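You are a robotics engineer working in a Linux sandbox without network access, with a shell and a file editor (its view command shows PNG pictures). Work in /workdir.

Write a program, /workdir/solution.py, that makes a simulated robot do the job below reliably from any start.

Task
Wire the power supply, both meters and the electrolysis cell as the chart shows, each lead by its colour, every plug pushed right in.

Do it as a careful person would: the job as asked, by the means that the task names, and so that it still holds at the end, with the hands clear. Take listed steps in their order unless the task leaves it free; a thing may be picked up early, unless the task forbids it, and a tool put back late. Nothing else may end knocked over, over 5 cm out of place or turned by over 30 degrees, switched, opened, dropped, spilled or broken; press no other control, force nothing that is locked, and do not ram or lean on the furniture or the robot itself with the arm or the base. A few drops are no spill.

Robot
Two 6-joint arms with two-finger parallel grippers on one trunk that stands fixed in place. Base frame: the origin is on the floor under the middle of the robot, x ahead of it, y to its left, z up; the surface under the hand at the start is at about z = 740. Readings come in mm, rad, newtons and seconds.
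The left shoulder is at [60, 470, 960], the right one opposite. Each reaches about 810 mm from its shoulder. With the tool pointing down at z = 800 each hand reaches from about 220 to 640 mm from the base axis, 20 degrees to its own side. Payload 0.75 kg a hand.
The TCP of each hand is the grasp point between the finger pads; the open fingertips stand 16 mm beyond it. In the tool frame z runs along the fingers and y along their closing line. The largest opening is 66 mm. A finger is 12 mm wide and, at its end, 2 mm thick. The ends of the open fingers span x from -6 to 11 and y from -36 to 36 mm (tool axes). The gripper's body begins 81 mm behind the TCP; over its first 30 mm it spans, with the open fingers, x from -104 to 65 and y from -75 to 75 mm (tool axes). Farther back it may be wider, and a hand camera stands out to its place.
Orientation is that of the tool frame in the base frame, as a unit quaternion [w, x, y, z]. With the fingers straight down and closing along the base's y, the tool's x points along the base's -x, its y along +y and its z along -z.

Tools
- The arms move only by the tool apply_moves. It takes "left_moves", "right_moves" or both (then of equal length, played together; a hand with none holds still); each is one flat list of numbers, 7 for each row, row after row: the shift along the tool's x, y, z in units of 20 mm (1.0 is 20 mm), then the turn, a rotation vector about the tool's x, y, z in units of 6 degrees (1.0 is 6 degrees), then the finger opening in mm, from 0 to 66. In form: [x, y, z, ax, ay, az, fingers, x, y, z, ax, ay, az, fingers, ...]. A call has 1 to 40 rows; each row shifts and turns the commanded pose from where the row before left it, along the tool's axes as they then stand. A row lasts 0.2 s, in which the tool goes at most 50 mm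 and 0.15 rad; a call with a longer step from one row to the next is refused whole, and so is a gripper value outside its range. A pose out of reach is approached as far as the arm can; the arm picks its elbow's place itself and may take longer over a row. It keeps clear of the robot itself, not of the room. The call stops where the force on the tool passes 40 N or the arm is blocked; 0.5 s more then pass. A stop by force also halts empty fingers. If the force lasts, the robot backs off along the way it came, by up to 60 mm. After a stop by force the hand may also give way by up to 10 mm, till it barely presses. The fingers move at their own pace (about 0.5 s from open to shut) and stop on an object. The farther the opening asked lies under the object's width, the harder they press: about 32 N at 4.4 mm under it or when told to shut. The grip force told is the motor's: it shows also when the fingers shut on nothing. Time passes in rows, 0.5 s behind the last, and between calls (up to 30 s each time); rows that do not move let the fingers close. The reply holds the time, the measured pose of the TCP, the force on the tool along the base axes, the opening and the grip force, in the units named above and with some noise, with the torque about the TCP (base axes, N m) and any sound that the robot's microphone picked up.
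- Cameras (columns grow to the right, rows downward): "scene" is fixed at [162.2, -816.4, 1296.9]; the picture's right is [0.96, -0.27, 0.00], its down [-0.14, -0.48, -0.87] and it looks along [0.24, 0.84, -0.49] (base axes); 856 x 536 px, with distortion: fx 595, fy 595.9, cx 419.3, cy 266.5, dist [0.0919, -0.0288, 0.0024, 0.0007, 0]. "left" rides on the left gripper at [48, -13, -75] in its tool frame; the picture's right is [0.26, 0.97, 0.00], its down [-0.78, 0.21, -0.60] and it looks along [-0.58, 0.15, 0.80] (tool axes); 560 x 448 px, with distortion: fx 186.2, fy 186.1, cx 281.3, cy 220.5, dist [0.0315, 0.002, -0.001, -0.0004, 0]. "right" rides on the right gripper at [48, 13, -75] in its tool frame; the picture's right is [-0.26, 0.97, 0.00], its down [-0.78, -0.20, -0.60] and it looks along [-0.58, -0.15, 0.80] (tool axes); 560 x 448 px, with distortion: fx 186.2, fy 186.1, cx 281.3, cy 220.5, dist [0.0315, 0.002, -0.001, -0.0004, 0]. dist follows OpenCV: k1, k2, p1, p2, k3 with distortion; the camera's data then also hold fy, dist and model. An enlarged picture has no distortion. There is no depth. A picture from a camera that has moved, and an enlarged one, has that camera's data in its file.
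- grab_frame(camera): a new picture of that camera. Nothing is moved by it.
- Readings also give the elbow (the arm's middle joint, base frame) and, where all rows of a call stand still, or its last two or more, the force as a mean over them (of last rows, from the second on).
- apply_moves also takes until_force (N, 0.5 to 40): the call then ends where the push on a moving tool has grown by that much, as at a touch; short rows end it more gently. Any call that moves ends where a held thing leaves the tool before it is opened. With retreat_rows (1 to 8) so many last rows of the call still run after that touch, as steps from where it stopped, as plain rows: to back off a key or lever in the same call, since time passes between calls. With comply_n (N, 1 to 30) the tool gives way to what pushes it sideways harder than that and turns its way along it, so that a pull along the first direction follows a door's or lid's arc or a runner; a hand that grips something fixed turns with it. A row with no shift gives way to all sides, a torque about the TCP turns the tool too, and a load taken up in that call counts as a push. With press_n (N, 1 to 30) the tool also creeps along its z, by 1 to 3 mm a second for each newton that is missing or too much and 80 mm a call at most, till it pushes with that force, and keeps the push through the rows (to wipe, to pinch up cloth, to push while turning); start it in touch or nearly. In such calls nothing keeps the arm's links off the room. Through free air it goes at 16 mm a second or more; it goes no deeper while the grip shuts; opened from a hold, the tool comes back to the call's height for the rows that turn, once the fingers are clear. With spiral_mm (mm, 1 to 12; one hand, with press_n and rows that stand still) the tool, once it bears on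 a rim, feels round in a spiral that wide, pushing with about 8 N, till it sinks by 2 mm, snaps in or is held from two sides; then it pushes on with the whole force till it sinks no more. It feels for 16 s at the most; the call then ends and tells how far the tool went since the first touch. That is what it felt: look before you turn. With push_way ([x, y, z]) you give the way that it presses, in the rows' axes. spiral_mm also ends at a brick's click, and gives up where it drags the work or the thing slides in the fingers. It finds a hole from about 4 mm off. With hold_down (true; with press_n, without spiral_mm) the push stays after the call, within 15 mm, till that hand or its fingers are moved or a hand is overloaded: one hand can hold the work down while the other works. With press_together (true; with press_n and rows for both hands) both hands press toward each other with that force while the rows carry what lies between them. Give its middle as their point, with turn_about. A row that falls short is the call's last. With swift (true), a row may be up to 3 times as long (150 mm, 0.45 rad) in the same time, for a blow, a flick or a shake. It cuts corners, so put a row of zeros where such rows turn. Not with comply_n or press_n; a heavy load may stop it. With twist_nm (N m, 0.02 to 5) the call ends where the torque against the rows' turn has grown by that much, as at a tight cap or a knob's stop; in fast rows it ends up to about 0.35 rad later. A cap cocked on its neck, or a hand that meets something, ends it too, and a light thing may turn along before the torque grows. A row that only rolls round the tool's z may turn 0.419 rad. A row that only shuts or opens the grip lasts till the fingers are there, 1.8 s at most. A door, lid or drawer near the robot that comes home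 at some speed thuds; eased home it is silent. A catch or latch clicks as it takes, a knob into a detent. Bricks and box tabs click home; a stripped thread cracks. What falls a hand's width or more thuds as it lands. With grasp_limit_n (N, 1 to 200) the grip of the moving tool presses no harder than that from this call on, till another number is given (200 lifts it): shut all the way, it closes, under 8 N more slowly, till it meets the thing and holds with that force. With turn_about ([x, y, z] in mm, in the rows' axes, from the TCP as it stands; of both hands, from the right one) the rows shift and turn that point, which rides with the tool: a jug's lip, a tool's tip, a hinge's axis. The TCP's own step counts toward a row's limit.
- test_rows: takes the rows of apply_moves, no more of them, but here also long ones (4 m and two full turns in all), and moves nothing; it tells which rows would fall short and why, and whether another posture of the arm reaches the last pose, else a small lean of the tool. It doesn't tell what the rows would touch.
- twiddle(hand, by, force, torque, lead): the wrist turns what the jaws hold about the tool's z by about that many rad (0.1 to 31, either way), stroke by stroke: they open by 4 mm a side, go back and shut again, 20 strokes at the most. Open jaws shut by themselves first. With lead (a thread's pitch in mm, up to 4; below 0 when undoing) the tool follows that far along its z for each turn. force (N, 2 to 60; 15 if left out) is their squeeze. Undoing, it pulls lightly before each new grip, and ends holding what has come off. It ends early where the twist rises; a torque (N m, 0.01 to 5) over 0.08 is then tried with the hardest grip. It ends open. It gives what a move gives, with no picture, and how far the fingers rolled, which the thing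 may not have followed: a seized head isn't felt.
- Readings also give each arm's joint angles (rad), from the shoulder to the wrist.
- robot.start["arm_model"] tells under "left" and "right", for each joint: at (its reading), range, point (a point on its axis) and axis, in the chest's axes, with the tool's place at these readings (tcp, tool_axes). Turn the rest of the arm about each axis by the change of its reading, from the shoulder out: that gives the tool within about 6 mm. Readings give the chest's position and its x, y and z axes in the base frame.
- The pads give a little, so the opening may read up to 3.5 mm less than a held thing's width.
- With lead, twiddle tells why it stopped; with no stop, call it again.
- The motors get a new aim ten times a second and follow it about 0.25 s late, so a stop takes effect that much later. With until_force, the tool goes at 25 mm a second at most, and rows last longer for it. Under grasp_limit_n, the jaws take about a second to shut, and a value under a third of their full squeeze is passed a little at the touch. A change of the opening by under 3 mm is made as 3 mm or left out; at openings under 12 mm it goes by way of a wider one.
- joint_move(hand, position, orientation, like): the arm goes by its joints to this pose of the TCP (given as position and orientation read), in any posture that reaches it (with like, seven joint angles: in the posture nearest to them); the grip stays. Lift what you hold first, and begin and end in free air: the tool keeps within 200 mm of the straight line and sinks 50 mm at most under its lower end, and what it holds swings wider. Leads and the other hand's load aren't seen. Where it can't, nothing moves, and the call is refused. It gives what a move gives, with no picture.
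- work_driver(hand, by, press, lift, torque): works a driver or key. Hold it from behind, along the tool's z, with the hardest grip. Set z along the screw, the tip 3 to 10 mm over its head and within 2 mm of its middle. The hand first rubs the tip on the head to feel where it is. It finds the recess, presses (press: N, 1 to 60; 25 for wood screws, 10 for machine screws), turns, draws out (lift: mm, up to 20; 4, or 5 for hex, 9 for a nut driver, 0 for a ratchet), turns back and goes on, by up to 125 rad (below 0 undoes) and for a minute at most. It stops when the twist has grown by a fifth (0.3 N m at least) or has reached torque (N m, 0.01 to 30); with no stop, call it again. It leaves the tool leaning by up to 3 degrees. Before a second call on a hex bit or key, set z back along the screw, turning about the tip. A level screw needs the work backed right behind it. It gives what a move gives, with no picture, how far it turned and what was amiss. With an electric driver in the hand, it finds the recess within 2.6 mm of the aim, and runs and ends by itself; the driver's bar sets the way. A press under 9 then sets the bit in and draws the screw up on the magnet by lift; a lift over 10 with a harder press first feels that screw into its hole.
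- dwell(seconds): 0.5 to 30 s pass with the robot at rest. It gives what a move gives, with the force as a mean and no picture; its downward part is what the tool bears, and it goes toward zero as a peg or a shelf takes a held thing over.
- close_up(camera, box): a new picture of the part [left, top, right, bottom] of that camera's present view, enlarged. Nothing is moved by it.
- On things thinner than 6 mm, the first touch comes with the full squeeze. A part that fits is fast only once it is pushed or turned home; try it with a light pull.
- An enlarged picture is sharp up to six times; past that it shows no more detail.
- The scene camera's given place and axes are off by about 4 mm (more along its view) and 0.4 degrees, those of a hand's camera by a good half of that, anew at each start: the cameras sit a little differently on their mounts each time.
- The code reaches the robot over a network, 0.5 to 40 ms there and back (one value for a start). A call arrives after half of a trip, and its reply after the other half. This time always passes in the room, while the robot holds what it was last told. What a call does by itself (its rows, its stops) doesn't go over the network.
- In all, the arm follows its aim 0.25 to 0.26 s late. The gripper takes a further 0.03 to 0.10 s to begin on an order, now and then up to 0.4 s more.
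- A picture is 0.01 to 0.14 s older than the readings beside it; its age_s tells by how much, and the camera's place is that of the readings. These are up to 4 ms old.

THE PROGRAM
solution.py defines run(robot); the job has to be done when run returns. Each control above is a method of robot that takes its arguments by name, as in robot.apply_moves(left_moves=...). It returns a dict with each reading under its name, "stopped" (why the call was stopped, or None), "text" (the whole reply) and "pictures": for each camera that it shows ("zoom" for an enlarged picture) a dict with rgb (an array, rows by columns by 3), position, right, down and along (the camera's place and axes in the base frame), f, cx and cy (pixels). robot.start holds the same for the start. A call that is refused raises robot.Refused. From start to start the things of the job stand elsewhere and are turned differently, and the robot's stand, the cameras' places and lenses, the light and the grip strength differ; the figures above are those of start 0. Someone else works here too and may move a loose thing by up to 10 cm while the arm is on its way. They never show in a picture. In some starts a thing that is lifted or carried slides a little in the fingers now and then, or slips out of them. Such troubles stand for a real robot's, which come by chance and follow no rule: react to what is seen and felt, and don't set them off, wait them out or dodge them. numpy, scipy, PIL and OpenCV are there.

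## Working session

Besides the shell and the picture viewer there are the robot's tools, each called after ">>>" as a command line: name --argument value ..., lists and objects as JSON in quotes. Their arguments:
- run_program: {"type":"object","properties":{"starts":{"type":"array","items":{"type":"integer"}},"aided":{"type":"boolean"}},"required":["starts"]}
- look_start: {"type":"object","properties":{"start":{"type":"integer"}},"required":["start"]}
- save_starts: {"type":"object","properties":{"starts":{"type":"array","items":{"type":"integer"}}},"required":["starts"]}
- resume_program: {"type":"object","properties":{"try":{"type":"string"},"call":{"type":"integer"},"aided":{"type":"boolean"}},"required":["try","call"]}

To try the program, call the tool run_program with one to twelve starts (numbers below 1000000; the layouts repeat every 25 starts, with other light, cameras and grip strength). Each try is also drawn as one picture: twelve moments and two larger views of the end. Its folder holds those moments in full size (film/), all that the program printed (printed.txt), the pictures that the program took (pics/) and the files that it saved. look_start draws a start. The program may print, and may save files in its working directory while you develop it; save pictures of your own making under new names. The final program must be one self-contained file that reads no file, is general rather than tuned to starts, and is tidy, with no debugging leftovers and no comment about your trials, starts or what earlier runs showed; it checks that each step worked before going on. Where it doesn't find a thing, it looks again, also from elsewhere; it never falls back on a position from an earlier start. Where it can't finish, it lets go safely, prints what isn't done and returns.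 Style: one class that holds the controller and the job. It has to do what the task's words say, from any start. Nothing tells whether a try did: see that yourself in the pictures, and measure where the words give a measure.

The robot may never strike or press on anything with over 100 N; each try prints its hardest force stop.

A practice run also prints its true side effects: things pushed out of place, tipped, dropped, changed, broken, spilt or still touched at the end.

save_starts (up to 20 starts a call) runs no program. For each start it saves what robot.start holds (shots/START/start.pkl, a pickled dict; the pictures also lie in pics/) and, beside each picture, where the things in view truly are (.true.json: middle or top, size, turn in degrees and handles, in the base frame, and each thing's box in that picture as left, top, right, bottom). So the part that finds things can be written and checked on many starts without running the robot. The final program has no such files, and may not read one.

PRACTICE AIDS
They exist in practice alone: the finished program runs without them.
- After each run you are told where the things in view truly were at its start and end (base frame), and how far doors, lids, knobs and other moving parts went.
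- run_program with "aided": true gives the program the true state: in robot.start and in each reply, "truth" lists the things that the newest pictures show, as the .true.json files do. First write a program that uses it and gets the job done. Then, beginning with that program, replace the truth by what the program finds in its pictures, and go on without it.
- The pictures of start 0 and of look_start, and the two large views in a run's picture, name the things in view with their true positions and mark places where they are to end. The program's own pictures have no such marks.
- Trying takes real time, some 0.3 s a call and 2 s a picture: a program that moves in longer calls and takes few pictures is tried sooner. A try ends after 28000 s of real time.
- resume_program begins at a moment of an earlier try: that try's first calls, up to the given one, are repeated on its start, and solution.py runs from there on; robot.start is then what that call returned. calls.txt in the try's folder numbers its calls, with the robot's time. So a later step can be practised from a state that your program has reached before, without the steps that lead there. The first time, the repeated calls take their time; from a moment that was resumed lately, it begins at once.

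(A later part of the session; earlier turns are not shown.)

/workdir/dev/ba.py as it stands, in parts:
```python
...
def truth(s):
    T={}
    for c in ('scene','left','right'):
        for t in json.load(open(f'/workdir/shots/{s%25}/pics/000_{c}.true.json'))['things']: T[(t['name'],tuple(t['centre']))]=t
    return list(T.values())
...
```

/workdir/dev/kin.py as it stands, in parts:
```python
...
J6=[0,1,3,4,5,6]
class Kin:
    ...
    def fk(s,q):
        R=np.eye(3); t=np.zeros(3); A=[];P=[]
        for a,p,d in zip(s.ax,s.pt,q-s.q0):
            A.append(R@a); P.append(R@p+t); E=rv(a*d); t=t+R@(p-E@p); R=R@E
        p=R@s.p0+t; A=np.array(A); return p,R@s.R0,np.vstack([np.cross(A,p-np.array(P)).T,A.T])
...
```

```bash
cd /workdir; cat dev/lib0.py; cat dev/kin.py; cat dev/vis0.py
```

```text
import numpy as np, cv2, pickle, time, os, math
from scipy.spatial.transform import Rotation as Rot
np.set_printoptions(precision=2, suppress=True, linewidth=200)
def qR(q): return Rot.from_quat([q[1],q[2],q[3],q[0]]).as_matrix()
def rv(v): return Rot.from_rotvec(v).as_matrix()
def logR(R): return Rot.from_matrix(R).as_rotvec()
def ori(tilt,yaw):
    t=np.radians(tilt)
    R=np.array([[-np.cos(t),0,np.sin(t)],[0,1,0],[-np.sin(t),0,-np.cos(t)]])
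    return rv([0,0,np.radians(yaw)])@R
def P(*a): print(*a,file=open("log.txt","a"))
class Dev:
    def __init__(s,robot):
        s.r=robot; s.last=robot.start; s.log=[]
        s.cmd={h:s.pose(h) for h in ('left','right')}
        s.g={h:66. for h in ('left','right')}
    def pose(s,h): return np.array(s.last[h+'_position'],float),qR(s.last[h+'_orientation'])
    def call(s,name,tag='',**k):
        t=time.time(); o=getattr(s.r,name)(**k)
        if 'left_position' in o: s.last=o
        s.log.append((name,tag,k,o)); s.dt=time.time()-t
        return o
    def rows(s,h,p,R,g=None,step=30,ang=0.12,n=1):
        p0,R0=s.cmd[h]; p=np.array(p,float); w=logR(R0.T@R)
        if g is not None: s.g[h]=g
        n=max(n,int(np.ceil(max(np.linalg.norm(p-p0)/step,np.linalg.norm(w)/ang))))
        out=[]
        for i in range(n):
            Ri=R0@rv(w*i/n)
            out+=list(Ri.T@(p-p0)/n/20)+list(np.degrees(w/n)/6)+[s.g[h]]
        s.cmd[h]=(p,R)
        return [float(x) for x in out]
    def go(s,h,p,R=None,g=None,step=30,n=1,tag='',hold=0,**k):
        if R is None: R=s.cmd[h][1]
        r=s.rows(h,p,R,g,step,n=n)+[0,0,0,0,0,0,s.g[h]]*hold
        o=s.call('apply_moves',tag,**{h+'_moves':r},**k)
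        pm,Rm=s.pose(h)
        P(f"{tag} t={o['clock']:.1f} {h} cmd",s.cmd[h][0],'err',pm-s.cmd[h][0],np.degrees(logR(Rm@R.T)),'F',np.array(o[h+'_ft_force']),'w',o[h+'_gripper_width'],o[h+'_finger_force'],o['stopped'],list(o.get('pictures',{})),f'{s.dt:.1f}s')
        return o
    def save(s,n='log.pkl'): pickle.dump(s.log,open(n,'wb'))
    def settle(s,h,p,R=None,n=2,tol=0.8):
        if R is None: R=s.cmd[h][1]
        for i in range(n):
            pm,Rm=s.pose(h); e=np.array(p)-pm
            if np.linalg.norm(e)<tol: break
            s.go(h,s.cmd[h][0]+e,R@Rm.T@s.cmd[h][1],tag=' settle')
    def zoom(s,h,X,z):
        st=pickle.load(open('/workdir/shots/0/start.pkl','rb')); c=st['pictures'][h]; p0,R0=np.array(st[h+'_position']),qR(st[h+'_orientation'])
        p,R=s.pose(h); Xs=R0@(R.T@(np.array(X)-p))+p0-c['position']
        u=c['f']*(Xs@c['right'])/(Xs@c['along'])+c['cx']; v=c['f']*(Xs@c['down'])/(Xs@c['along'])+c['cy']
        w,hh=280/z,224/z; u=np.clip(u,w,560-w); v=np.clip(v,hh,448-hh)
        return s.call('close_up',camera=h,box=[int(u-w),int(v-hh),int(u+w),int(v+hh)])
    def plugs(s,name,o=None):
        return [t for t in (o or s.last)['truth'] if t['name']==name+' plug']
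import numpy as np, pickle
from scipy.spatial.transform import Rotation as Rot
np.set_printoptions(precision=2, suppress=True, linewidth=200)
def qR(q): return Rot.from_quat([q[1],q[2],q[3],q[0]]).as_matrix()
def rv(v): return Rot.from_rotvec(v).as_matrix()
def logR(R): return Rot.from_matrix(R).as_rotvec()
J6=[0,1,3,4,5,6]
class Kin:
    def __init__(s,st,h):
        m=st['arm_model'][h]; o=np.array(st['chest position'])
        s.q0=np.array(m['at'])[J6]; s.pt=np.array(m['point'])[J6]+o; s.ax=np.array(m['axis'])[J6]; s.ax/=np.linalg.norm(s.ax,axis=1)[:,None]
        s.p0=np.array(m['tcp'])+o; s.R0=Rot.from_matrix(np.array(m['tool_axes']).T).as_matrix(); s.lim=np.array(m['range'])[J6]
    def fk(s,q):
        R=np.eye(3); t=np.zeros(3); A=[];P=[]
        for a,p,d in zip(s.ax,s.pt,q-s.q0):
            A.append(R@a); P.append(R@p+t); E=rv(a*d); t=t+R@(p-E@p); R=R@E
        p=R@s.p0+t; A=np.array(A); return p,R@s.R0,np.vstack([np.cross(A,p-np.array(P)).T,A.T])
    def ik(s,p,R,q):
        q=np.array(q,float)
        for i in range(30):
            pp,RR,J=s.fk(q); e=np.r_[p-pp,logR(R@RR.T)]
            if np.linalg.norm(e*[1,1,1,200,200,200])<0.01: break
            d=np.linalg.solve(J,e); q+=d/max(1,abs(d).max()/0.3)
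        return q
def replay(run,cmd0=None,st=None):
    L=pickle.load(open(f'/workdir/runs/{run}/log.pkl','rb')); out=[]
    K={h:Kin(st,h) for h in ('left','right')}
    cmd=cmd0 or {h:(np.array(st[h+'_position']),qR(st[h+'_orientation'])) for h in K}
    for n,tag,k,o in L:
        if n!='apply_moves': continue
        if o['stopped'] or 'reach' in o['text']: break
        for h in K:
            if h+'_moves' in k:
                p,R=cmd[h]
                for r in np.array(k[h+'_moves']).reshape(-1,7): p=p+R@r[:3]*20; R=R@rv(np.radians(r[3:6]*6))
                cmd[h]=(p,R); qr=np.array(o[h+'_joint angles'])[J6]; pm=np.array(o[h+'_position'])
                pf,Rf,J=K[h].fk(qr); q=K[h].ik(pm,qR(o[h+'_orientation']),qr); qc=K[h].ik(p,R,qr)
                tau=J[:3].T@np.array(o[h+'_ft_force'])/1000+J[3:].T@np.array(o[h+'_wrist_torque'])
                out.append(dict(h=h,tag=tag,q=q,qr=qr,e=qc-q,tau=tau,fk=pf-pm,J=J))
    return out
if __name__=='__main__':
    from lib0 import ori
    st=pickle.load(open('/workdir/shots/0/start.pkl','rb'))
    A=replay('006_start0',{'left':(np.array([482.1,242.2,784.2]),ori(30,0))},st); B=replay('003_start0',None,st)+replay('004_start0',None,st)
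    print('fk err',np.abs([a['fk'] for a in A+B]).max(0))
    e=np.array([a['e'] for a in A]); t=np.array([a['tau'] for a in A])
    for j in range(6):
        c=np.polyfit(e[:,j],t[:,j],1); print(j,c,'res',np.std(t[:,j]-np.polyval(c,e[:,j])).round(3),'range mrad',e[:,j].min()*1000//1,e[:,j].max()*1000//1)
import numpy as np, cv2
from scipy.spatial.transform import Rotation as Rot
from scipy.ndimage import maximum_filter, gaussian_filter1d
def unit(v): v=np.asarray(v,float); return v/np.linalg.norm(v,axis=-1,keepdims=True)
class View:
    def __init__(s,p):
        R=np.array([p['right'],p['down'],p['along']],float).T; u,_,vt=np.linalg.svd(R)
        s.R=u@vt; s.c=np.array(p['position'],float); s.f=p['f']; s.fy=p.get('fy',p['f']); s.cx=p['cx']; s.cy=p['cy']; s.rgb=p['rgb']
        s.log=np.log(cv2.GaussianBlur(p['rgb'].astype(np.float32),(0,0),0.8)+10)
    def project(s,X):
        q=(X-s.c)@s.R; z=np.maximum(q[...,2],1e-3)
        return np.stack([s.f*q[...,0]/z+s.cx,s.fy*q[...,1]/z+s.cy],-1)
    def ray(s,u):
        return unit(np.stack([(u[...,0]-s.cx)/s.f,(u[...,1]-s.cy)/s.fy,np.ones(u.shape[:-1])],-1)@s.R.T)
    def at(s,im,u):
        u=u.astype(np.float32); return cv2.remap(im,u[...,0],u[...,1],cv2.INTER_LINEAR,borderMode=cv2.BORDER_CONSTANT,borderValue=(np.nan,)*3)
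    def hit(s,u,ax,val):
        d=s.ray(u); return s.c+d*((val-s.c[ax])/d[...,ax])[...,None]
def colour_map(L,c):
    r,g,b=L[...,0],L[...,1],L[...,2]
    return {'red':r-np.maximum(g,b),'green':g-np.maximum(r,b),'blue':b-np.maximum(r,g),'yellow':np.minimum(r,g)-b,'black':-L.max(-1)}[c]
def discs(v,xf):
    st=0.8; ys=np.arange(v.c[1]-400,v.c[1]+400,st); zs=np.arange(700,850,st)
    X=np.stack(np.broadcast_arrays(xf,ys[None],zs[:,None]),-1)
    G=v.at(v.log[...,1].copy(),v.project(X)); best=np.zeros(G.shape,np.float32); rad=best.copy()
    sh=lambda d:cv2.warpAffine(G,np.float32([[1,0,-d[0]],[0,1,-d[1]]]),G.shape[::-1],borderValue=np.nan)
    for r in (7.5,8.4,9.5,10.7,12):
        C=np.array([np.nan_to_num(sh(1.17*r/st*e)-sh(0.75*r/st*e)) for e in [np.array([np.cos(a),np.sin(a)]) for a in np.arange(12)*np.pi/6+np.pi/12]])
        sc=np.sort(np.tanh(C),0)[:5].mean(0); rad[sc>best]=r; best=np.maximum(best,sc)
    out=[]
    for i,j in zip(*np.nonzero((best>0.3)&(best==maximum_filter(best,15)))):
        c=X[i,j].copy(); r=rad[i,j]; a=np.arange(48)*np.pi/24; E=np.c_[0*a,np.cos(a),np.sin(a)]
        for it in range(2):
            t=np.linspace(0.65,1.3,40)*r
            g=v.at(np.exp(v.log[...,1]),v.project(c+E[:,None]*t[None,:,None])); d=np.nan_to_num(gaussian_filter1d(g,1.5,order=1,axis=1,mode='nearest'))
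            k=np.clip(d.argmax(1),1,38); ii=np.arange(48); off=0.5*(d[ii,k-1]-d[ii,k+1])/np.minimum(d[ii,k-1]-2*d[ii,k]+d[ii,k+1],-1e-6)
            rr=t[k]+np.clip(off,-1,1)*(t[1]-t[0]); A=np.c_[a*0+1,np.cos(a),np.sin(a),np.cos(2*a),np.sin(2*a)]; w=np.ones(48)
            for _ in range(5):
                x=np.linalg.lstsq(A*w[:,None],rr*w,rcond=None)[0]; e=rr-A@x; w=1/np.sqrt(1+(e/0.25)**2)
            c=c+[0,x[1],x[2]]; r=x[0]
        if np.mean(abs(e)<0.5)>0.85 and np.hypot(x[3],x[4])<0.15*r:
            m=v.at(v.log,v.project(c+E[:,None]*0.65*r))[:,0].mean(0)
            out.append(dict(u=v.project(c),r=r,red=m[0]-m[1],score=best[i,j],X=v.c+(c-v.c)*9.5/r))
    return out
RINGS=((-27,3.5),(-17,6.),(11,6.))
def outline(v,p,a,n=60):
    e1=unit(np.cross(a,[0,0,1.])); e2=np.cross(a,e1); t=np.arange(32)*np.pi/16
    B=np.vstack([np.c_[t*0+s,r*np.cos(t),r*np.sin(t)] for s,r in RINGS]); u=v.project(p+B@np.array([a,e1,e2]))
    i=cv2.convexHull(u.astype(np.float32),returnPoints=False)[:,0]; i=np.r_[i,i[0]]
    L=np.r_[0,np.cumsum(np.linalg.norm(np.diff(u[i],axis=0),axis=1))]; t=(np.arange(n)+.5)*L[-1]/n; k=np.searchsorted(L,t)-1; f=((t-L[k])/(L[k+1]-L[k]))[:,None]
    d=unit(u[i[k+1]]-u[i[k]]); return B[i[k]]*(1-f)+B[i[k+1]]*f,np.c_[d[:,1],-d[:,0]]
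def frame(a):
    e1=unit(np.cross(a,[0,0,1.])); return np.array([a,e1,np.cross(a,e1)])
def fit_plug(v,col,p,yaw):
    m=np.ascontiguousarray(colour_map(v.log,col)); p=np.array(p,float); ax=lambda y:np.array([np.cos(y),np.sin(y),0])
    for rng in (6,4,2.5,1.5):
        B,N=outline(v,p,ax(yaw)); u=v.project(p+B@frame(ax(yaw))); s=v.f/((p-v.c)@v.R[:,2])
        t=np.linspace(-rng,rng,41)*s; g=v.at(m,u[:,None]+N[:,None]*t[None,:,None])
        if np.isnan(g).mean()>0.05: return None
        d=-np.nan_to_num(gaussian_filter1d(g,1.5,order=1,axis=1,mode='nearest')); k=d.argmax(1); q=u+N*t[k,None]
        F=lambda x:((v.project(p+[x[0],x[1],0]+B@frame(ax(yaw+x[2]/20)))-q)*N).sum(1)/s
        e0=F(np.zeros(3)); J=np.array([F(x*.1)-e0 for x in np.eye(3)]).T*10; w=np.ones(len(e0))
        for _ in range(6):
            x=np.linalg.lstsq(J*w[:,None],-e0*w,rcond=None)[0]; e=e0+J@x; w=1/np.sqrt(1+(e/(rng/5))**2)
        p=p+[x[0],x[1],0]; yaw+=x[2]/20
    return dict(p=p,yaw=yaw,B=B,N=N,q=q,good=np.mean(abs(e)<0.6))
def find_plugs(v,col,xr,yr,n=2):
    xs=np.arange(*xr); ys=np.arange(*yr); X=np.stack(np.broadcast_arrays(xs[None],ys[:,None],746.),-1)
    m=v.at(np.ascontiguousarray(colour_map(v.log,col)),v.project(X)); ok=np.isfinite(m); m=np.nan_to_num(m,nan=np.nanmedian(m) if ok.any() else 0)
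    g=np.mgrid[-34:35,-34:35]; best=np.full(m.shape,-9.,np.float32); ang=best.copy()
    for y in np.radians(np.arange(-60,61,10)):
        s=g[1]*np.cos(y)+g[0]*np.sin(y); t=-g[1]*np.sin(y)+g[0]*np.cos(y)
        f=lambda k:cv2.filter2D(m,-1,(k/k.sum()).astype(np.float32))
        body=(s>-17)&(s<10); ins=np.minimum(f(body&(t>1)&(t<5)),f(body&(t<-1)&(t>-5)))
        sc=ins-(f(body&(t>9)&(t<13))+f(body&(t<-9)&(t>-13))+f((s>19)&(s<28)&(abs(t)<6)))/3
        ang[sc>best]=y; best=np.maximum(best,sc)
    best[~ok]=-9; i,j=np.unravel_index(best.argmax(),best.shape)
    return X[i,j],ang[i,j],best[i,j]
```

View /workdir/start0/pics/000_scene.png

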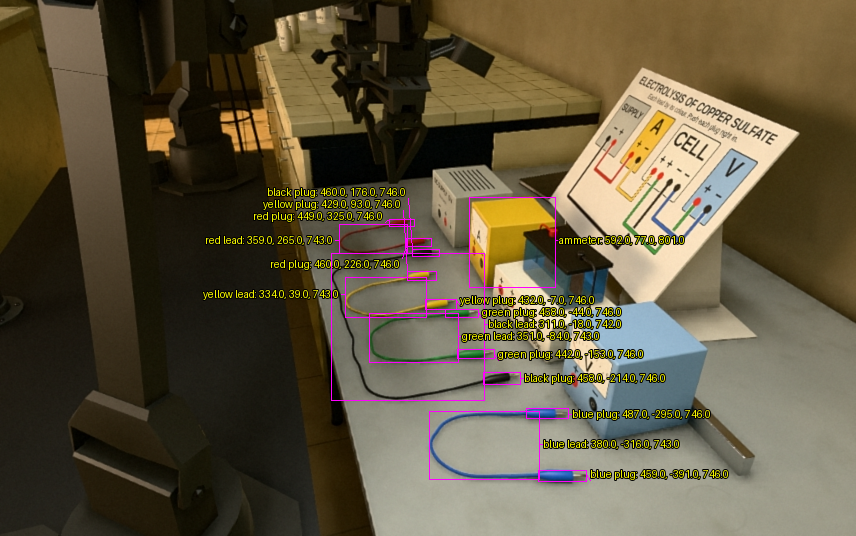

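```bash
cd /workdir; cat solution.py; cat dev/mont.py; python3 - <<'E'
import json,glob,pickle
print(glob.glob('shots/0/*'),glob.glob('shots/0/pics/*'))
st=pickle.load(open('shots/0/start.pkl','rb'))
print(st.keys())
print({k:(v if k!='rgb' else v.shape) for k,v in st['pictures']['left'].items()})
print(st['arm_model']['left'])
E
ls runs/005_start0 runs/005_start0/pics runs/011_start0 runs/011_start0/pics
```

```text
import numpy as np, cv2, pickle, time, os, math
from scipy.spatial.transform import Rotation as Rot
np.set_printoptions(precision=2, suppress=True, linewidth=200)
def qR(q): return Rot.from_quat([q[1],q[2],q[3],q[0]]).as_matrix()
def rv(v): return Rot.from_rotvec(v).as_matrix()
def logR(R): return Rot.from_matrix(R).as_rotvec()
def ori(tilt,yaw):
    t=np.radians(tilt)
    R=np.array([[-np.cos(t),0,np.sin(t)],[0,1,0],[-np.sin(t),0,-np.cos(t)]])
    return rv([0,0,np.radians(yaw)])@R
def P(*a): print(*a,file=open("log.txt","a"))
class Dev:
    def __init__(s,robot):
        s.r=robot; s.last=robot.start; s.log=[]
        s.cmd={h:s.pose(h) for h in ('left','right')}
        s.g={h:66. for h in ('left','right')}
    def pose(s,h): return np.array(s.last[h+'_position'],float),qR(s.last[h+'_orientation'])
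    def call(s,name,tag='',**k):
        t=time.time(); o=getattr(s.r,name)(**k)
        if 'left_position' in o: s.last=o
        s.log.append((name,tag,k,o)); s.dt=time.time()-t
        return o
    def rows(s,h,p,R,g=None,step=30,ang=0.12,n=1):
        p0,R0=s.cmd[h]; p=np.array(p,float); w=logR(R0.T@R)
        if g is not None: s.g[h]=g
        n=max(n,int(np.ceil(max(np.linalg.norm(p-p0)/step,np.linalg.norm(w)/ang))))
        out=[]
        for i in range(n):
            Ri=R0@rv(w*i/n)
            out+=list(Ri.T@(p-p0)/n/20)+list(np.degrees(w/n)/6)+[s.g[h]]
        s.cmd[h]=(p,R)
        return [float(x) for x in out]
    def go(s,h,p,R=None,g=None,step=30,n=1,tag='',hold=0,**k):
        if R is None: R=s.cmd[h][1]
        r=s.rows(h,p,R,g,step,n=n)+[0,0,0,0,0,0,s.g[h]]*hold
        o=s.call('apply_moves',tag,**{h+'_moves':r},**k)
        pm,Rm=s.pose(h)
        P(f"{tag} t={o['clock']:.1f} {h} cmd",s.cmd[h][0],'err',pm-s.cmd[h][0],np.degrees(logR(Rm@R.T)),'F',np.array(o[h+'_ft_force']),'w',o[h+'_gripper_width'],o[h+'_finger_force'],o['stopped'],list(o.get('pictures',{})),f'{s.dt:.1f}s')
        return o
    def save(s,n='log.pkl'): pickle.dump(s.log,open(n,'wb'))
    def settle(s,h,p,R=None,n=2,tol=0.8):
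        if R is None: R=s.cmd[h][1]
        for i in range(n):
            pm,Rm=s.pose(h); e=np.array(p)-pm
            if np.linalg.norm(e)<tol: break
            s.go(h,s.cmd[h][0]+e,R@Rm.T@s.cmd[h][1],tag=' settle')
    def zoom(s,h,X,z):
        st=pickle.load(open('/workdir/shots/0/start.pkl','rb')); c=st['pictures'][h]; p0,R0=np.array(st[h+'_position']),qR(st[h+'_orientation'])
        p,R=s.pose(h); Xs=R0@(R.T@(np.array(X)-p))+p0-c['position']
        u=c['f']*(Xs@c['right'])/(Xs@c['along'])+c['cx']; v=c['f']*(Xs@c['down'])/(Xs@c['along'])+c['cy']
        w,hh=280/z,224/z; u=np.clip(u,w,560-w); v=np.clip(v,hh,448-hh)
        return s.call('close_up',camera=h,box=[int(u-w),int(v-hh),int(u+w),int(v+hh)])
    def plugs(s,name,o=None):
        return [t for t in (o or s.last)['truth'] if t['name']==name+' plug']
J6=[0,1,3,4,5,6]
class Kin:
    def __init__(s,st,h):
        m=st['arm_model'][h]; o=np.array(st['chest position'])
        s.q0=np.array(m['at'])[J6]; s.pt=np.array(m['point'])[J6]+o; s.ax=np.array(m['axis'])[J6]; s.ax/=np.linalg.norm(s.ax,axis=1)[:,None]
        s.p0=np.array(m['tcp'])+o; s.R0=Rot.from_matrix(np.array(m['tool_axes']).T).as_matrix(); s.lim=np.array(m['range'])[J6]
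    def fk(s,q):
        R=np.eye(3); t=np.zeros(3); A=[];P=[]
        for a,p,d in zip(s.ax,s.pt,q-s.q0):
            A.append(R@a); P.append(R@p+t); E=rv(a*d); t=t+R@(p-E@p); R=R@E
        p=R@s.p0+t; A=np.array(A); return p,R@s.R0,np.vstack([np.cross(A,p-np.array(P)).T,A.T])
    def ik(s,p,R,q):
        q=np.array(q,float)
        for i in range(30):
            pp,RR,J=s.fk(q); e=np.r_[p-pp,logR(R@RR.T)]
            if np.linalg.norm(e*[1,1,1,200,200,200])<0.01: break
            d=np.linalg.solve(J,e); q+=d/max(1,abs(d).max()/0.3)
        return q
def extra(o): return [x for x in o['text'].split('\n') if not x.startswith(('left_','right_','chest','clock','left joints','right joints'))]
def run(robot):
    d=Dev(robot); h='left'; d.g[h]=0; K=Kin(pickle.load(open('/workdir/shots/0/start.pkl','rb')),h)
    S=np.array([522,243.2,776.]); a=np.array([1,-0.017,0])
    d.cmd[h]=(np.array([481.7,246.7,787.2]),ori(30,0))
    d.call('grab_frame',camera=h)
    def plug():
        t=max(d.plugs('red'),key=lambda t:t['centre'][2]); y=np.radians(t['yaw']+90); e=np.radians(90-t['tilt'])
        return (np.array(t['centre'])+27*np.array([np.cos(y),np.sin(y),0])-S).round(1).tolist(),t['yaw']+90,t['tilt'],[(t['centre'][:2],t['yaw']) for t in d.last['truth'] if t['name']=='power supply']
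    def show(o): print(d.pose(h)[0].round(1),'e',(d.cmd[h][0]-d.pose(h)[0]).round(),'F',o[h+'_ft_force'],plug(),extra(o))
    way=[float(x) for x in d.cmd[h][1].T@a]
    for k in (dict(press_n=22,spiral_mm=3),dict(press_n=22),dict(press_n=25,comply_n=2),dict(press_n=30,spiral_mm=2)):
        o=d.call('apply_moves',left_moves=[0.]*7*8,push_way=way,**k); print(o['clock'],round(d.dt)); show(o)
    d.save()
import sys,cv2,numpy as np
def mont(files,out,cols=3,size=(560,448),label=True):
    ims=[]
    for f in files:
        im=cv2.imread(f) if isinstance(f,str) else f
        sc=min(size[0]/im.shape[1],size[1]/im.shape[0])
        r=cv2.resize(im,None,fx=sc,fy=sc,interpolation=cv2.INTER_AREA if sc<1 else cv2.INTER_CUBIC)[:size[1],:size[0]]
        im=np.zeros((size[1],size[0],3),np.uint8); im[:r.shape[0],:r.shape[1]]=r
        if label and isinstance(f,str): cv2.putText(im,f.split('/')[-1][:-4],(4,14),0,0.5,(255,0,255),1)
        ims.append(im)
    while len(ims)%cols: ims.append(np.zeros_like(ims[0]))
    cv2.imwrite(out,np.vstack([np.hstack(ims[i:i+cols]) for i in range(0,len(ims),cols)]))
if __name__=='__main__':
    import os
    if os.path.exists("/workdir/v/m.png"): os.remove("/workdir/v/m.png")
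    w=int(sys.argv[2]); mont(sys.argv[3:],'/workdir/v/m.png',int(sys.argv[1]),(w,w*4//5))
['shots/0/start.pkl', 'shots/0/pics'] ['shots/0/pics/000_scene.png', 'shots/0/pics/000_left.json', 'shots/0/pics/000_left.png', 'shots/0/pics/000_scene.json', 'shots/0/pics/000_scene.true.json', 'shots/0/pics/000_right.true.json', 'shots/0/pics/000_right.png', 'shots/0/pics/000_left.true.json', 'shots/0/pics/000_right.json']
dict_keys(['stopped', 'text', 'clock', 'left_position', 'left_orientation', 'left_ft_force', 'left_wrist_torque', 'left_gripper_width', 'left_finger_force', 'left_joint angles', 'left_elbow', 'right_position', 'right_orientation', 'right_ft_force', 'right_wrist_torque', 'right_gripper_width', 'right_finger_force', 'right_joint angles', 'right_elbow', 'chest position', 'chest axes', 'pictures', 'arm_model'])
{'position': array([ 279.9,  120.6, 1124.4]), 'right': array([-0.2521,  0.9676,  0.0132]), 'down': array([0.7816, 0.1956, 0.5924]), 'along': array([ 0.5706,  0.1597, -0.8055]), 'f': 186.2, 'cx': 281.3, 'cy': 220.5, 'fy': 186.1, 'dist': array([ 0.0315,  0.002 , -0.001 , -0.0004,  0.    ]), 'model': 'radial', 'age_s': 0.034, 'rgb': (448, 560, 3)}
{'at': [0.89919, 0.24941, 0.0, 1.2802, 0.0, 1.62787, 0.89431], 'range': [[-3.05433, 3.05433], [-1.81514, 1.22173], [0.0, 0.0], [0.03491, 3.10669], [-3.05433, 3.05433], [-1.8326, 2.19911], [-3.05433, 3.05433]], 'point': [[60.0, 470.0, -48.1], [60.0, 470.0, 0.0], [60.0, 470.0, 0.0], [142.0, 366.9, 276.0], [266.3, 210.4, 284.3], [328.5, 132.2, 288.4], [327.4, 133.5, 183.7]], 'axis': [[0.0, 0.0, -1.0], [0.7829, 0.6222, 0.0], [0.0, 0.0, 0.0], [0.7829, 0.6222, 0.0], [-0.6217, 0.7822, -0.0413], [0.7829, 0.6222, 0.0], [0.0098, -0.0124, 0.9999]], 'slides': [False, False, False, False, False, False, False], 'tcp': [326.6, 134.7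, 88.7], 'tool_axes': [[-1.0, 0.0042, 0.0091], [0.0043, 0.9999, 0.0124], [-0.009, 0.0124, -0.9999]]}
runs/005_start0:
calls.txt
film
film.png
log.pkl
log.txt
pics
printed.txt
solution.py

runs/005_start0/pics:
000_left.json
000_left.png
000_right.json
000_right.png
000_scene.json
000_scene.png
003_zoom.json
003_zoom.png
006_zoom.json
006_zoom.png
010_left.json
010_left.png
011_zoom.json
011_zoom.png
014_zoom.json
014_zoom.png
017_zoom.json
017_zoom.png
019_left.json
019_left.png
020_zoom.json
020_zoom.png
023_left.json
023_left.png
024_zoom.json
024_zoom.png
025_zoom.json
025_zoom.png
026_scene.json
026_scene.png
027_zoom.json
027_zoom.png

runs/011_start0:
calls.txt
film
film.png
log.pkl
pics
printed.txt
solution.py

runs/011_start0/pics:
038_zoom.json
038_zoom.png
039_left.json
039_left.png
```

```bash
cd /workdir; cat dev/ba2.py | head -12; python3 - <<'E'
import json,glob
for s in range(25):
    T={}
    for f in glob.glob(f'shots/{s}/**/*.true.json',recursive=True):
        d=json.load(open(f))
        for t in (d if isinstance(d,list) else d.get('things',d)):
            k=t.get('middle',t.get('top'))
            T[(t['name'],tuple(k))]=t
    if s==0: print(list(T.values())[:3])
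    o=[]
    for c in ('red','yellow','green','black','blue'):
        P=sorted([(k[1][1],k[1][0]) for k in T if k[0]==c+' plug'],reverse=True)
        o.append(c[0:3]+' '+' '.join(f'{x:.0f},{y:.0f}' for y,x in P))
    print(s,' | '.join(o),[ (k[0][:4],int(k[1][0]),int(k[1][1])) for k in T if 'plug' not in k[0] and 'lead' not in k[0]])
E
```

```text
import sys; sys.path.insert(0,'/workdir/dev')
from ba import *
from scipy.sparse import lil_matrix
ISRED=np.array([0,1,1,0,1,1,0,0,1,0])
def solve(s,verbose=True):
    obs=pickle.load(open(f'dev/obs{s}.pkl','rb')); A=[t for t in truth(s) if t['name']=='ammeter'][0]
    ya=A['centre'][1]; xf=A['centre'][0]-60
    S=np.c_[np.full(10,xf),ya+np.array([210,165,25,-25,-115,-155,-210,-250,-350,-400]),np.full(10,775.)]
    for o in obs:
        D=o['D']; o['M']=[]
        if len(D)<2: continue
        X=np.array([d['X'] for d in D]); red=np.array([d['red']>0.6 for d in D])Traceback (most recent call last):
  File "<stdin>", line 8, in <module>
TypeError: 'NoneType' object is not iterable
```

```bash
cd /workdir; grep -n "def truth" -A8 dev/ba.py; python3 - <<'E'
import sys; sys.path.insert(0,'dev')
from ba import truth
for s in range(25):
    T=truth(s)
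    if s==0: print(T[:2])
    o=[]
    for c in ('red','yellow','green','black','blue'):
        P=sorted({(t['centre'][1],t['centre'][0],t['yaw']) for t in T if t['name']==c+' plug'},reverse=True)
        o.append(c[0:3]+' '+' '.join(f'{x:.0f},{y:.0f}' for y,x,a in P))
    print(s,'|'.join(o),sorted({(t['name'][:4],int(t['centre'][0]),int(t['centre'][1])) for t in T if 'plug' not in t['name'] and 'lead' not in t['name']}))
E
```

```text
5:def truth(s):
6-    T={}
7-    for c in ('scene','left','right'):
8-        for t in json.load(open(f'/workdir/shots/{s%25}/pics/000_{c}.true.json'))['things']: T[(t['name'],tuple(t['centre']))]=t
9-    return list(T.values())
10-if __name__=='__main__':
11-  for s in (0,2,7):
12-    L=pickle.load(open(f'runs/004_start{s}/log.pkl','rb')); T=truth(s); obs=[]
13-    xf=[t for t in T if t['name']=='ammeter'][0]['centre'][0]-60
[{'name': 'red lead', 'centre': [359.0, 265.0, 743.0], 'corners': [[435.0, 223.0, 746.0], [424.0, 322.0, 746.0], [317.0, 295.0, 742.0], [321.0, 228.0, 742.0]], 'top_z': 746.0, 'box': [498, 17, 589, 133]}, {'name': 'red plug', 'centre': [449.0, 325.0, 746.0], 'size': [12.0, 12.0, 54.0], 'yaw': -84.0, 'tilt': 90, 'foot_top_z': [740.0, 752.0], 'box': [560, 105, 581, 140]}]
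0 red 449,325 460,226|yel 429,93 432,-7|gre 458,-44 442,-153|bla 460,176 458,-214|blu 487,-295 459,-391 [('amme', 592, 77)]
1 red 478,355 455,258|yel 394,119 370,26|gre 424,-37 414,-147|bla 383,174 447,-225|blu 466,-302 480,-401 [('amme', 595, 87)]
2 red 389,429 382,329|yel 350,198 390,106|gre 423,61 426,-49|bla 365,263 407,-125|blu 415,-191 418,-290 [('amme', 544, 187)]
3 red 393,359 395,259|yel 345,153 333,54|gre 427,34 435,-76|bla 363,224 411,-163|blu 421,-247 419,-347 [('amme', 543, 125)]
4 red 444,324 403,233|yel 399,97 451,12|gre 434,-46 439,-156|bla 447,185 441,-205|blu 442,-238 437,-338 [('elec', 585, -104)]
5 red 396,367 336,287|yel 419,152 410,53|gre 407,-12 363,-113|bla 391,216 439,-171|blu 384,-219 375,-318 [('elec', 535, -47)]
6 red 390,410 371,312|yel 350,182 386,90|gre 410,45 413,-65|bla 423,241 436,-149|blu 339,-142 341,-243 [('amme', 542, 129)]
7 red 430,292 465,199|yel 429,43 449,-55|gre 429,-113 460,-219|bla 453,134 383,-248|blu 463,-349 494,-444 [('amme', 580, 38)]
8 red 391,395 347,305|yel 314,194 367,110|gre 413,54 352,-37|bla 406,266 399,-124|blu 396,-180 392,-280 [('elec', 545, -3)]
9 red 365,332 394,236|yel 457,119 444,19|gre 445,-40 457,-150|bla 439,188 441,-192|blu 418,-267 371,-340 [('volt', 579, -285)]
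10 red 465,370 461,270|yel 443,136 456,39|gre 464,-16 429,-120|bla 450,183 387,-201|blu 460,-269 435,-366 [('amme', 580, 78)]
11 red 423,380 475,295|yel 437,162 497,84|gre 480,12 475,-94|bla 514,213 486,-176|blu 411,-145 432,-245 [('volt', 631, -227)]
12 red 470,327 422,239|yel 404,108 461,26|gre 415,-47 435,-156|bla 466,159 377,-220|blu 466,-197 465,-297 [('amme', 580, 94)]
13 red 401,407 399,307|yel 393,179 402,99|gre 460,34 437,-73|bla 435,260 454,-129|blu 404,-181 443,-274 [('elec', 592, -9)]
14 red 436,332 456,234|yel 442,88 468,-8|gre 450,-73 452,-183|bla 414,177 441,-212|blu 460,-273 466,-373 [('volt', 587, -283)]
15 red 402,457 371,362|yel 390,255 379,156|gre 443,80 402,-22|bla 441,316 444,-74|blu 459,-152 425,-246 [('powe', 584, 407)]
16 red 413,316 417,216|yel 397,90 396,-10|gre 391,-52 401,-162|bla 412,128 400,-262|blu 398,-311 391,-411 [('volt', 534, -350)]
17 red 473,515 438,421|yel 448,253 390,172|gre 462,206 459,96|bla 468,339 464,-51|blu 467,-104 473,-204 [('amme', 574, 242)]
18 red 353,304 402,228|yel 446,138 420,42|gre 467,-62 463,-172|bla 410,170 432,-216|blu 488,-297 475,-397 [('amme', 583, 92)]
19 red 444,366 446,266|yel 413,65 390,-32|gre 472,-5 471,-115|bla 418,208 416,-177|blu 433,-253 462,-349 [('amme', 595, 137)]
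20 red 398,266 393,163|yel 477,147 439,54|gre 454,-22 470,-131|bla 461,223 447,-167|blu 350,-141 364,-237 [('powe', 591, 309)]
21 red 443,493 460,395|yel 346,202 380,112|gre 481,198 483,88|bla 442,335 431,-55|blu 407,-105 365,-196 [('powe', 587, 419)]
22 red 381,385 413,290|yel 423,165 426,65|gre 401,20 380,-88|bla 401,226 383,-164|blu 376,-233 416,-324 [('volt', 527, -226)]
23 red 331,211 331,109|yel 409,87 424,-12|gre 419,-58 419,-168|bla 408,192 399,-198|blu 399,-256 389,-355 [('volt', 540, -296)]
24 red 399,306 409,207|yel 417,76 422,-24|gre 401,-94 406,-204|bla 366,139 406,-249|blu 394,-292 376,-390 [('amme', 537, 26)]
```

```bash
cd /workdir; python3 dev/mont.py 3 480 runs/005_start0/pics/{006_zoom,010_left,011_zoom,017_zoom,019_left,020_zoom,023_left,024_zoom,025_zoom}.png
```

```text
(no output)
```

View /workdir/v/m.png

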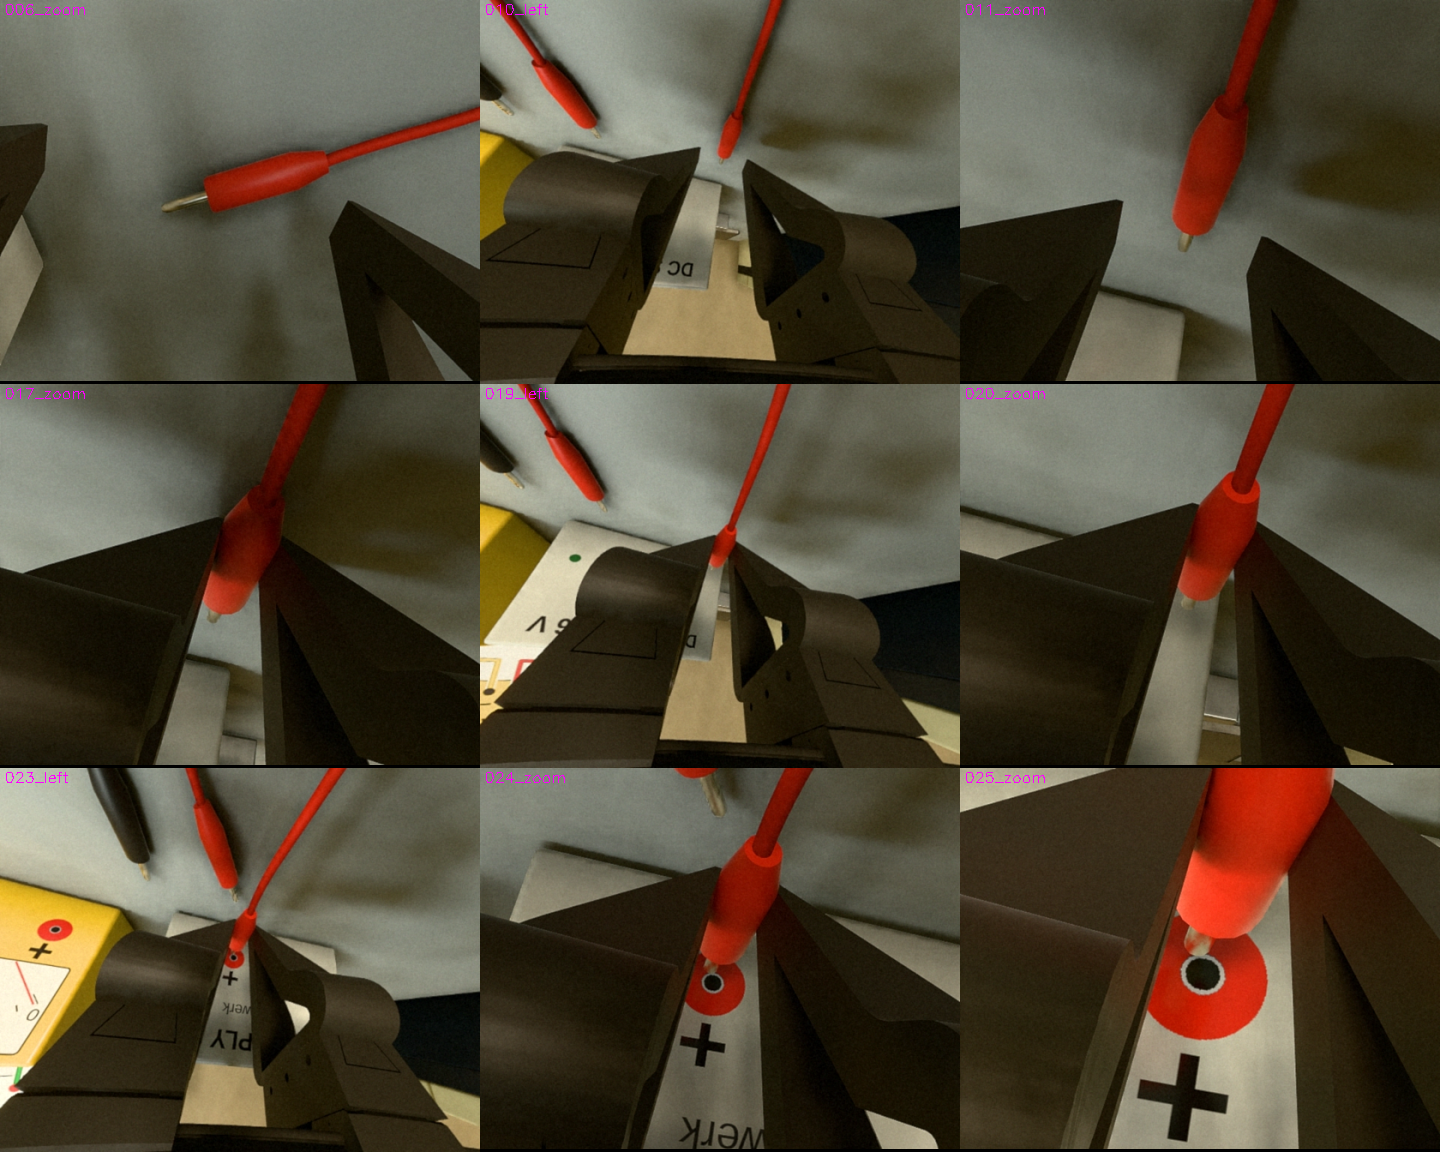

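```bash
cd /workdir; cat dev/ba.py dev/ba2.py; cat runs/004_start0/solution.py | tail -22
```

```text
import sys; sys.path.insert(0,'/workdir/dev')
from vis0 import *; import pickle,json
from scipy.optimize import least_squares
np.set_printoptions(precision=2, suppress=True, linewidth=200)
def truth(s):
    T={}
    for c in ('scene','left','right'):
        for t in json.load(open(f'/workdir/shots/{s%25}/pics/000_{c}.true.json'))['things']: T[(t['name'],tuple(t['centre']))]=t
    return list(T.values())
if __name__=='__main__':
  for s in (0,2,7):
    L=pickle.load(open(f'runs/004_start{s}/log.pkl','rb')); T=truth(s); obs=[]
    xf=[t for t in T if t['name']=='ammeter'][0]['centre'][0]-60
    for n,tag,k,o in L:
        if n=='apply_moves': last=o; cur=None
        if n=='close_up':
            v=View(o['pictures']['zoom']); h=k['camera']
            if cur is None: cur=dict(h=h,R=v.R,c=v.c,q=last[h+'_joint angles'],tcp=last[h+'_position'],F=last[h+'_ft_force'],D=[],P=[]); obs.append(cur)
            for d in discs(v,xf): d['ray']=v.ray(d['u'])@v.R; cur['D'].append(d)
            for t in T:
                if t['name'].endswith('plug'):
                    c=np.array(t['centre']); u=v.project(c); col=t['name'].split()[0]
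                    if not(20<u[0]<540 and 20<u[1]<420) or abs(c[1]-v.c[1])>220 : continue
                    p,y,sc=find_plugs(v,col,(c[0]-45,c[0]+45),(c[1]-40,c[1]+40))
                    r=fit_plug(v,col,p,y)
                    if r and r['good']>0.45 and sc>0.3: cur['P'].append(dict(t=t,X=c+r['B']@frame(np.array([np.cos(np.radians(t['yaw']+90)),np.sin(np.radians(t['yaw']+90)),0])),N=r['N'],q=(r['q']-[v.cx,v.cy])/v.f,p=r['p'],good=r['good']))
    pickle.dump(obs,open(f'dev/obs{s}.pkl','wb'))
    print(s,[(len(o['D']),len(o['P'])) for o in obs])
import sys; sys.path.insert(0,'/workdir/dev')
from ba import *
from scipy.sparse import lil_matrix
ISRED=np.array([0,1,1,0,1,1,0,0,1,0])
def solve(s,verbose=True):
    obs=pickle.load(open(f'dev/obs{s}.pkl','rb')); A=[t for t in truth(s) if t['name']=='ammeter'][0]
    ya=A['centre'][1]; xf=A['centre'][0]-60
    S=np.c_[np.full(10,xf),ya+np.array([210,165,25,-25,-115,-155,-210,-250,-350,-400]),np.full(10,775.)]
    for o in obs:
        D=o['D']; o['M']=[]
        if len(D)<2: continue
        X=np.array([d['X'] for d in D]); red=np.array([d['red']>0.6 for d in D])
        cost=lambda dy:np.minimum(abs(X[:,1,None]+dy-S[None,:,1])+100*(red[:,None]!=ISRED[None]),30)
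        dy=min(np.arange(-40,41),key=lambda dy:cost(dy).min(1).sum()); C=cost(dy)
        o['M']=[(C[i].argmin(),D[i]['ray']) for i in range(len(D)) if C[i].min()<24]
    obs=[o for o in obs if len(o['M'])>=3 and len(o['P'])>=1]
    def res(x,split=False):
        Sx=x[:30].reshape(10,3); out=[]
        for o,e in zip(obs,x[30:].reshape(-1,6)):
            E=Rot.from_rotvec(np.radians(e[3:])).as_matrix(); R=E@o['R']; c=o['tcp']+e[:3]+E@(o['c']-o['tcp']); r=[]
            for k,d in o['M']: q=(Sx[k]-c)@R; r+=list((q[:2]/q[2]-d[:2]/d[2])*372/0.3)
            for p in o['P']: q=(p['X']-c)@R; r+=list((((q[:,:2]/q[:,2:]-p['q'])*p['N']).sum(1)*372/4)[::2])
            out.append(np.r_[r,e[:3]/15])
        return out if split else np.concatenate(out+[(x[:30]-S.ravel())/100])
    x0=np.r_[S.ravel(),np.zeros(6*len(obs))]; n=[len(r) for r in res(x0,True)]
    sp=lil_matrix((sum(n)+30,len(x0))); sp[:,:30]=1; i=0
    for k,m in enumerate(n): sp[i:i+m,30+6*k:36+6*k]=1; i+=m
    r=least_squares(res,x0,loss='soft_l1',max_nfev=40)
    print(s,A['centre'],A['yaw'],'rms',np.sqrt(np.mean(r.fun**2)).round(2)); Sx=r.x[:30].reshape(10,3)
    print(Sx.T.round(1)); print('gaps',np.linalg.norm(np.diff(Sx,axis=0),axis=1).round(1))
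    for o,e in zip(obs,r.x[30:].reshape(-1,6)): print(o['h'][0],np.round(o['tcp']).astype(int),len(o['M']),len(o['P']),e.round(1)); o['e']=e
    return obs
for s in (0,2,7): pickle.dump(solve(s),open(f'dev/sol{s}.pkl','wb'))
        return o
    def save(s,n='log.pkl'): pickle.dump(s.log,open(n,'wb'))
def run(robot):
    d=Dev(robot)
    T=robot.start['truth']
    P=[t for t in T if t['name'].endswith('plug')]
    box=[t for t in T if 'size' in t and not t['name'].endswith('plug')][0]
    off={'power supply':-175,'ammeter':0,'electrolysis cell':178,'voltmeter':375}[box['name']]
    ya=box['centre'][1]+off; xf=box['centre'][0]-58
    print(box,ya,xf)
    rng=np.random.default_rng(1)
    d.go('left',[300,330,980],ori(20,0)); d.go('right',[300,-330,980],ori(20,0))
    for h,sg in (('left',1),('right',-1)):
        yc=ya-100
        for i,y in enumerate(np.linspace(280,-60,12)):
            tilt=rng.uniform(35,55); yaw=rng.uniform(-25,25)
            d.go(h,[xf-rng.uniform(130,220),yc+sg*y,rng.uniform(840,930)],ori(tilt,yaw),tag='v',hold=1)
            d.call('grab_frame',camera=h)
            for b in ([0,0,280,224],[280,0,560,224]): d.call('close_up',camera=h,box=b)
        d.go(h,[300,sg*330,980],ori(20,0))
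    d.call('grab_frame',camera='scene')
    d.save()
```

```bash
cd /workdir; cat > dev/ba3.py <<'E'
import sys; sys.path.insert(0,'/workdir/dev')
from ba import *
from kin import Kin,J6
for s in (0,2,7):
    obs=pickle.load(open(f'dev/sol{s}.pkl','rb')); st=pickle.load(open(f'shots/{s}/start.pkl','rb'))
    K={h:Kin(st,h) for h in ('left','right')}
    for o in obs: o['J']=K[o['h']].fk(np.array(o['q'])[J6])[2]; o['Rt']=K[o['h']].fk(np.array(o['q'])[J6])[1]
    for h in K:
        O=[o for o in obs if o['h']==h]; E=np.array([o['e'] for o in O]); W=np.array([1,1,1,3,3,3])
        S=np.array([1,1,1,57.3,57.3,57.3])[:,None]
        def fit(name,f):
            A=np.array([f(o) for o in O]); x=np.linalg.lstsq((A*W[:,None]).reshape(-1,A.shape[2]),(E*W).ravel(),rcond=None)[0]
            print(s,h,len(O),name,'res',(E-A@x).std(0).round(2),'x',x.round(1))
        fit('base ',lambda o:np.eye(6))
        fit('tool ',lambda o:np.kron(np.eye(2),o['Rt']))
        fit('joint',lambda o:S*o['J']/57.3)
        fit('j+t  ',lambda o:np.c_[S*o['J']/57.3,np.eye(6)[:,:3]])
        fit('j+tt ',lambda o:np.c_[S*o['J']/57.3,np.kron(np.eye(2),o['Rt'])[:,:3]])
E
python3 dev/ba3.py
```

```text
0 left 10 base  res [0.78 0.83 0.42 0.05 0.35 0.09] x [-2.4  1.3  2.7  0.4 -0.2 -1.4]
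0 left 10 tool  res [0.93 0.32 0.47 0.12 0.36 0.08] x [-0.1  1.3 -3.7  0.7 -0.2  1.2]
0 left 10 joint res [0.99 0.75 1.01 0.07 0.27 0.05] x [ 0.2 -0.8  0.8 -0.4 -0.3 -0.8]
0 left 10 j+t   res [0.43 0.81 0.38 0.06 0.23 0.06] x [ 0.6 -0.   0.3 -0.6 -0.4 -0.3  1.5  4.4  3.5]
0 left 10 j+tt  res [0.96 0.45 0.51 0.09 0.2  0.06] x [ 0.2 -0.   0.2 -0.6 -0.6 -0.7 -0.7  3.4 -3.2]
0 right 12 base  res [2.13 1.7  1.73 0.36 1.05 0.56] x [ 2.9 -6.4 -2.  -1.1  0.5 -2.4]
0 right 12 tool  res [2.58 2.04 1.83 0.56 0.75 0.53] x [-0.3 -6.2  3.4  2.6  0.3  0.6]
0 right 12 joint res [1.97 1.29 1.07 0.19 0.37 0.26] x [-0.7  0.3 -0.3  1.6  1.2 -0.8]
0 right 12 j+t   res [0.86 1.39 1.06 0.16 0.24 0.24] x [-1.8  0.2 -0.4  1.7  1.1 -1.7 -7.   5.3 -1.2]
0 right 12 j+tt  res [0.62 1.23 0.93 0.18 0.23 0.24] x [-1.3  0.2 -0.4  1.8  1.4 -1.4  3.7  4.2 -2.5]
2 left 10 base  res [0.73 0.86 0.63 0.28 0.43 0.26] x [ 1.1  0.3  1.8  2.2 -3.2 -0.4]
2 left 10 tool  res [0.76 0.71 0.68 0.63 0.43 0.35] x [-2.1  0.2 -0.4 -1.1 -3.3  1.6]
2 left 10 joint res [1.87 1.68 1.76 0.25 0.7  0.29] x [ 1.   0.9 -0.1 -2.9  2.5  1.4]
2 left 10 j+t   res [0.83 1.77 1.58 0.17 0.33 0.34] x [ -0.7   0.3  -1.2  -2.6   2.5  -1.  -11.6  -1.4  -8.3]
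2 left 10 j+tt  res [1.17 2.07 1.42 0.19 0.34 0.3 ] x [ 0.2 -0.  -0.4 -2.5  2.8 -0.2  8.9 -2.4  1.3]
2 right 12 base  res [1.02 1.78 0.94 0.32 0.65 0.89] x [ 1.   3.2  1.  -0.6 -3.1  2.3]
2 right 12 tool  res [0.87 1.5  0.84 0.99 0.75 0.9 ] x [-1.8  3.2  0.3 -1.4 -3.  -1.9]
2 right 12 joint res [1.56 1.42 1.41 0.25 0.38 0.32] x [ 0.7  0.6  0.2 -3.7  0.   0.7]
2 right 12 j+t   res [1.16 1.41 1.51 0.23 0.35 0.32] x [ 1.2  0.1  0.  -3.5  0.3  0.6  3.5 -2.7 -5. ]
2 right 12 j+tt  res [0.77 1.5  1.52 0.25 0.36 0.32] x [ 0.9  0.2 -0.  -3.6  0.1  0.4  2.4 -2.6  4.3]
7 left 8 base  res [2.46 1.25 2.2  0.3  1.92 0.98] x [-3.3 -5.3  6.3 -1.5 -2.4 -3.2]
7 left 8 tool  res [2.84 1.31 2.29 0.78 1.48 0.95] x [-2.1 -4.8 -6.9  3.6 -2.3  0.8]
7 left 8 joint res [4.17 1.24 3.03 0.21 0.99 0.44] x [ 1.1 -0.9  1.3 -3.7 -1.3  2.3]
7 left 8 j+t   res [1.1  1.4  2.75 0.19 0.55 0.38] x [ 4.1  0.8  0.7 -3.9 -0.8  5.2 19.8 15.7  9.7]
7 left 8 j+tt  res [1.69 1.89 2.34 0.28 0.77 0.38] x [ 1.5  1.2 -0.5 -4.2 -2.1  2.9 -4.9 12.9 -5.2]
7 right 11 base  res [1.5  2.6  1.33 0.58 1.24 0.38] x [-2.5 -3.8  0.6  0.5  2.  -2.8]
7 right 11 tool  res [1.59 2.15 1.39 1.07 1.27 0.38] x [ 1.6 -3.8 -2.4  1.9  1.8  2. ]
7 right 11 joint res [2.12 1.76 2.38 0.28 0.58 0.45] x [-0.5 -0.9  0.3  3.1 -0.1 -0.7]
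7 right 11 j+t   res [1.75 1.8  2.23 0.24 0.63 0.45] x [-1.2 -0.9  0.7  3.1 -0.1 -1.  -3.   6.9  2.5]
7 right 11 j+tt  res [1.66 1.6  2.47 0.23 0.63 0.46] x [-0.9 -0.6  0.4  3.3  0.1 -0.9 -0.4  4.9 -3.5]
```

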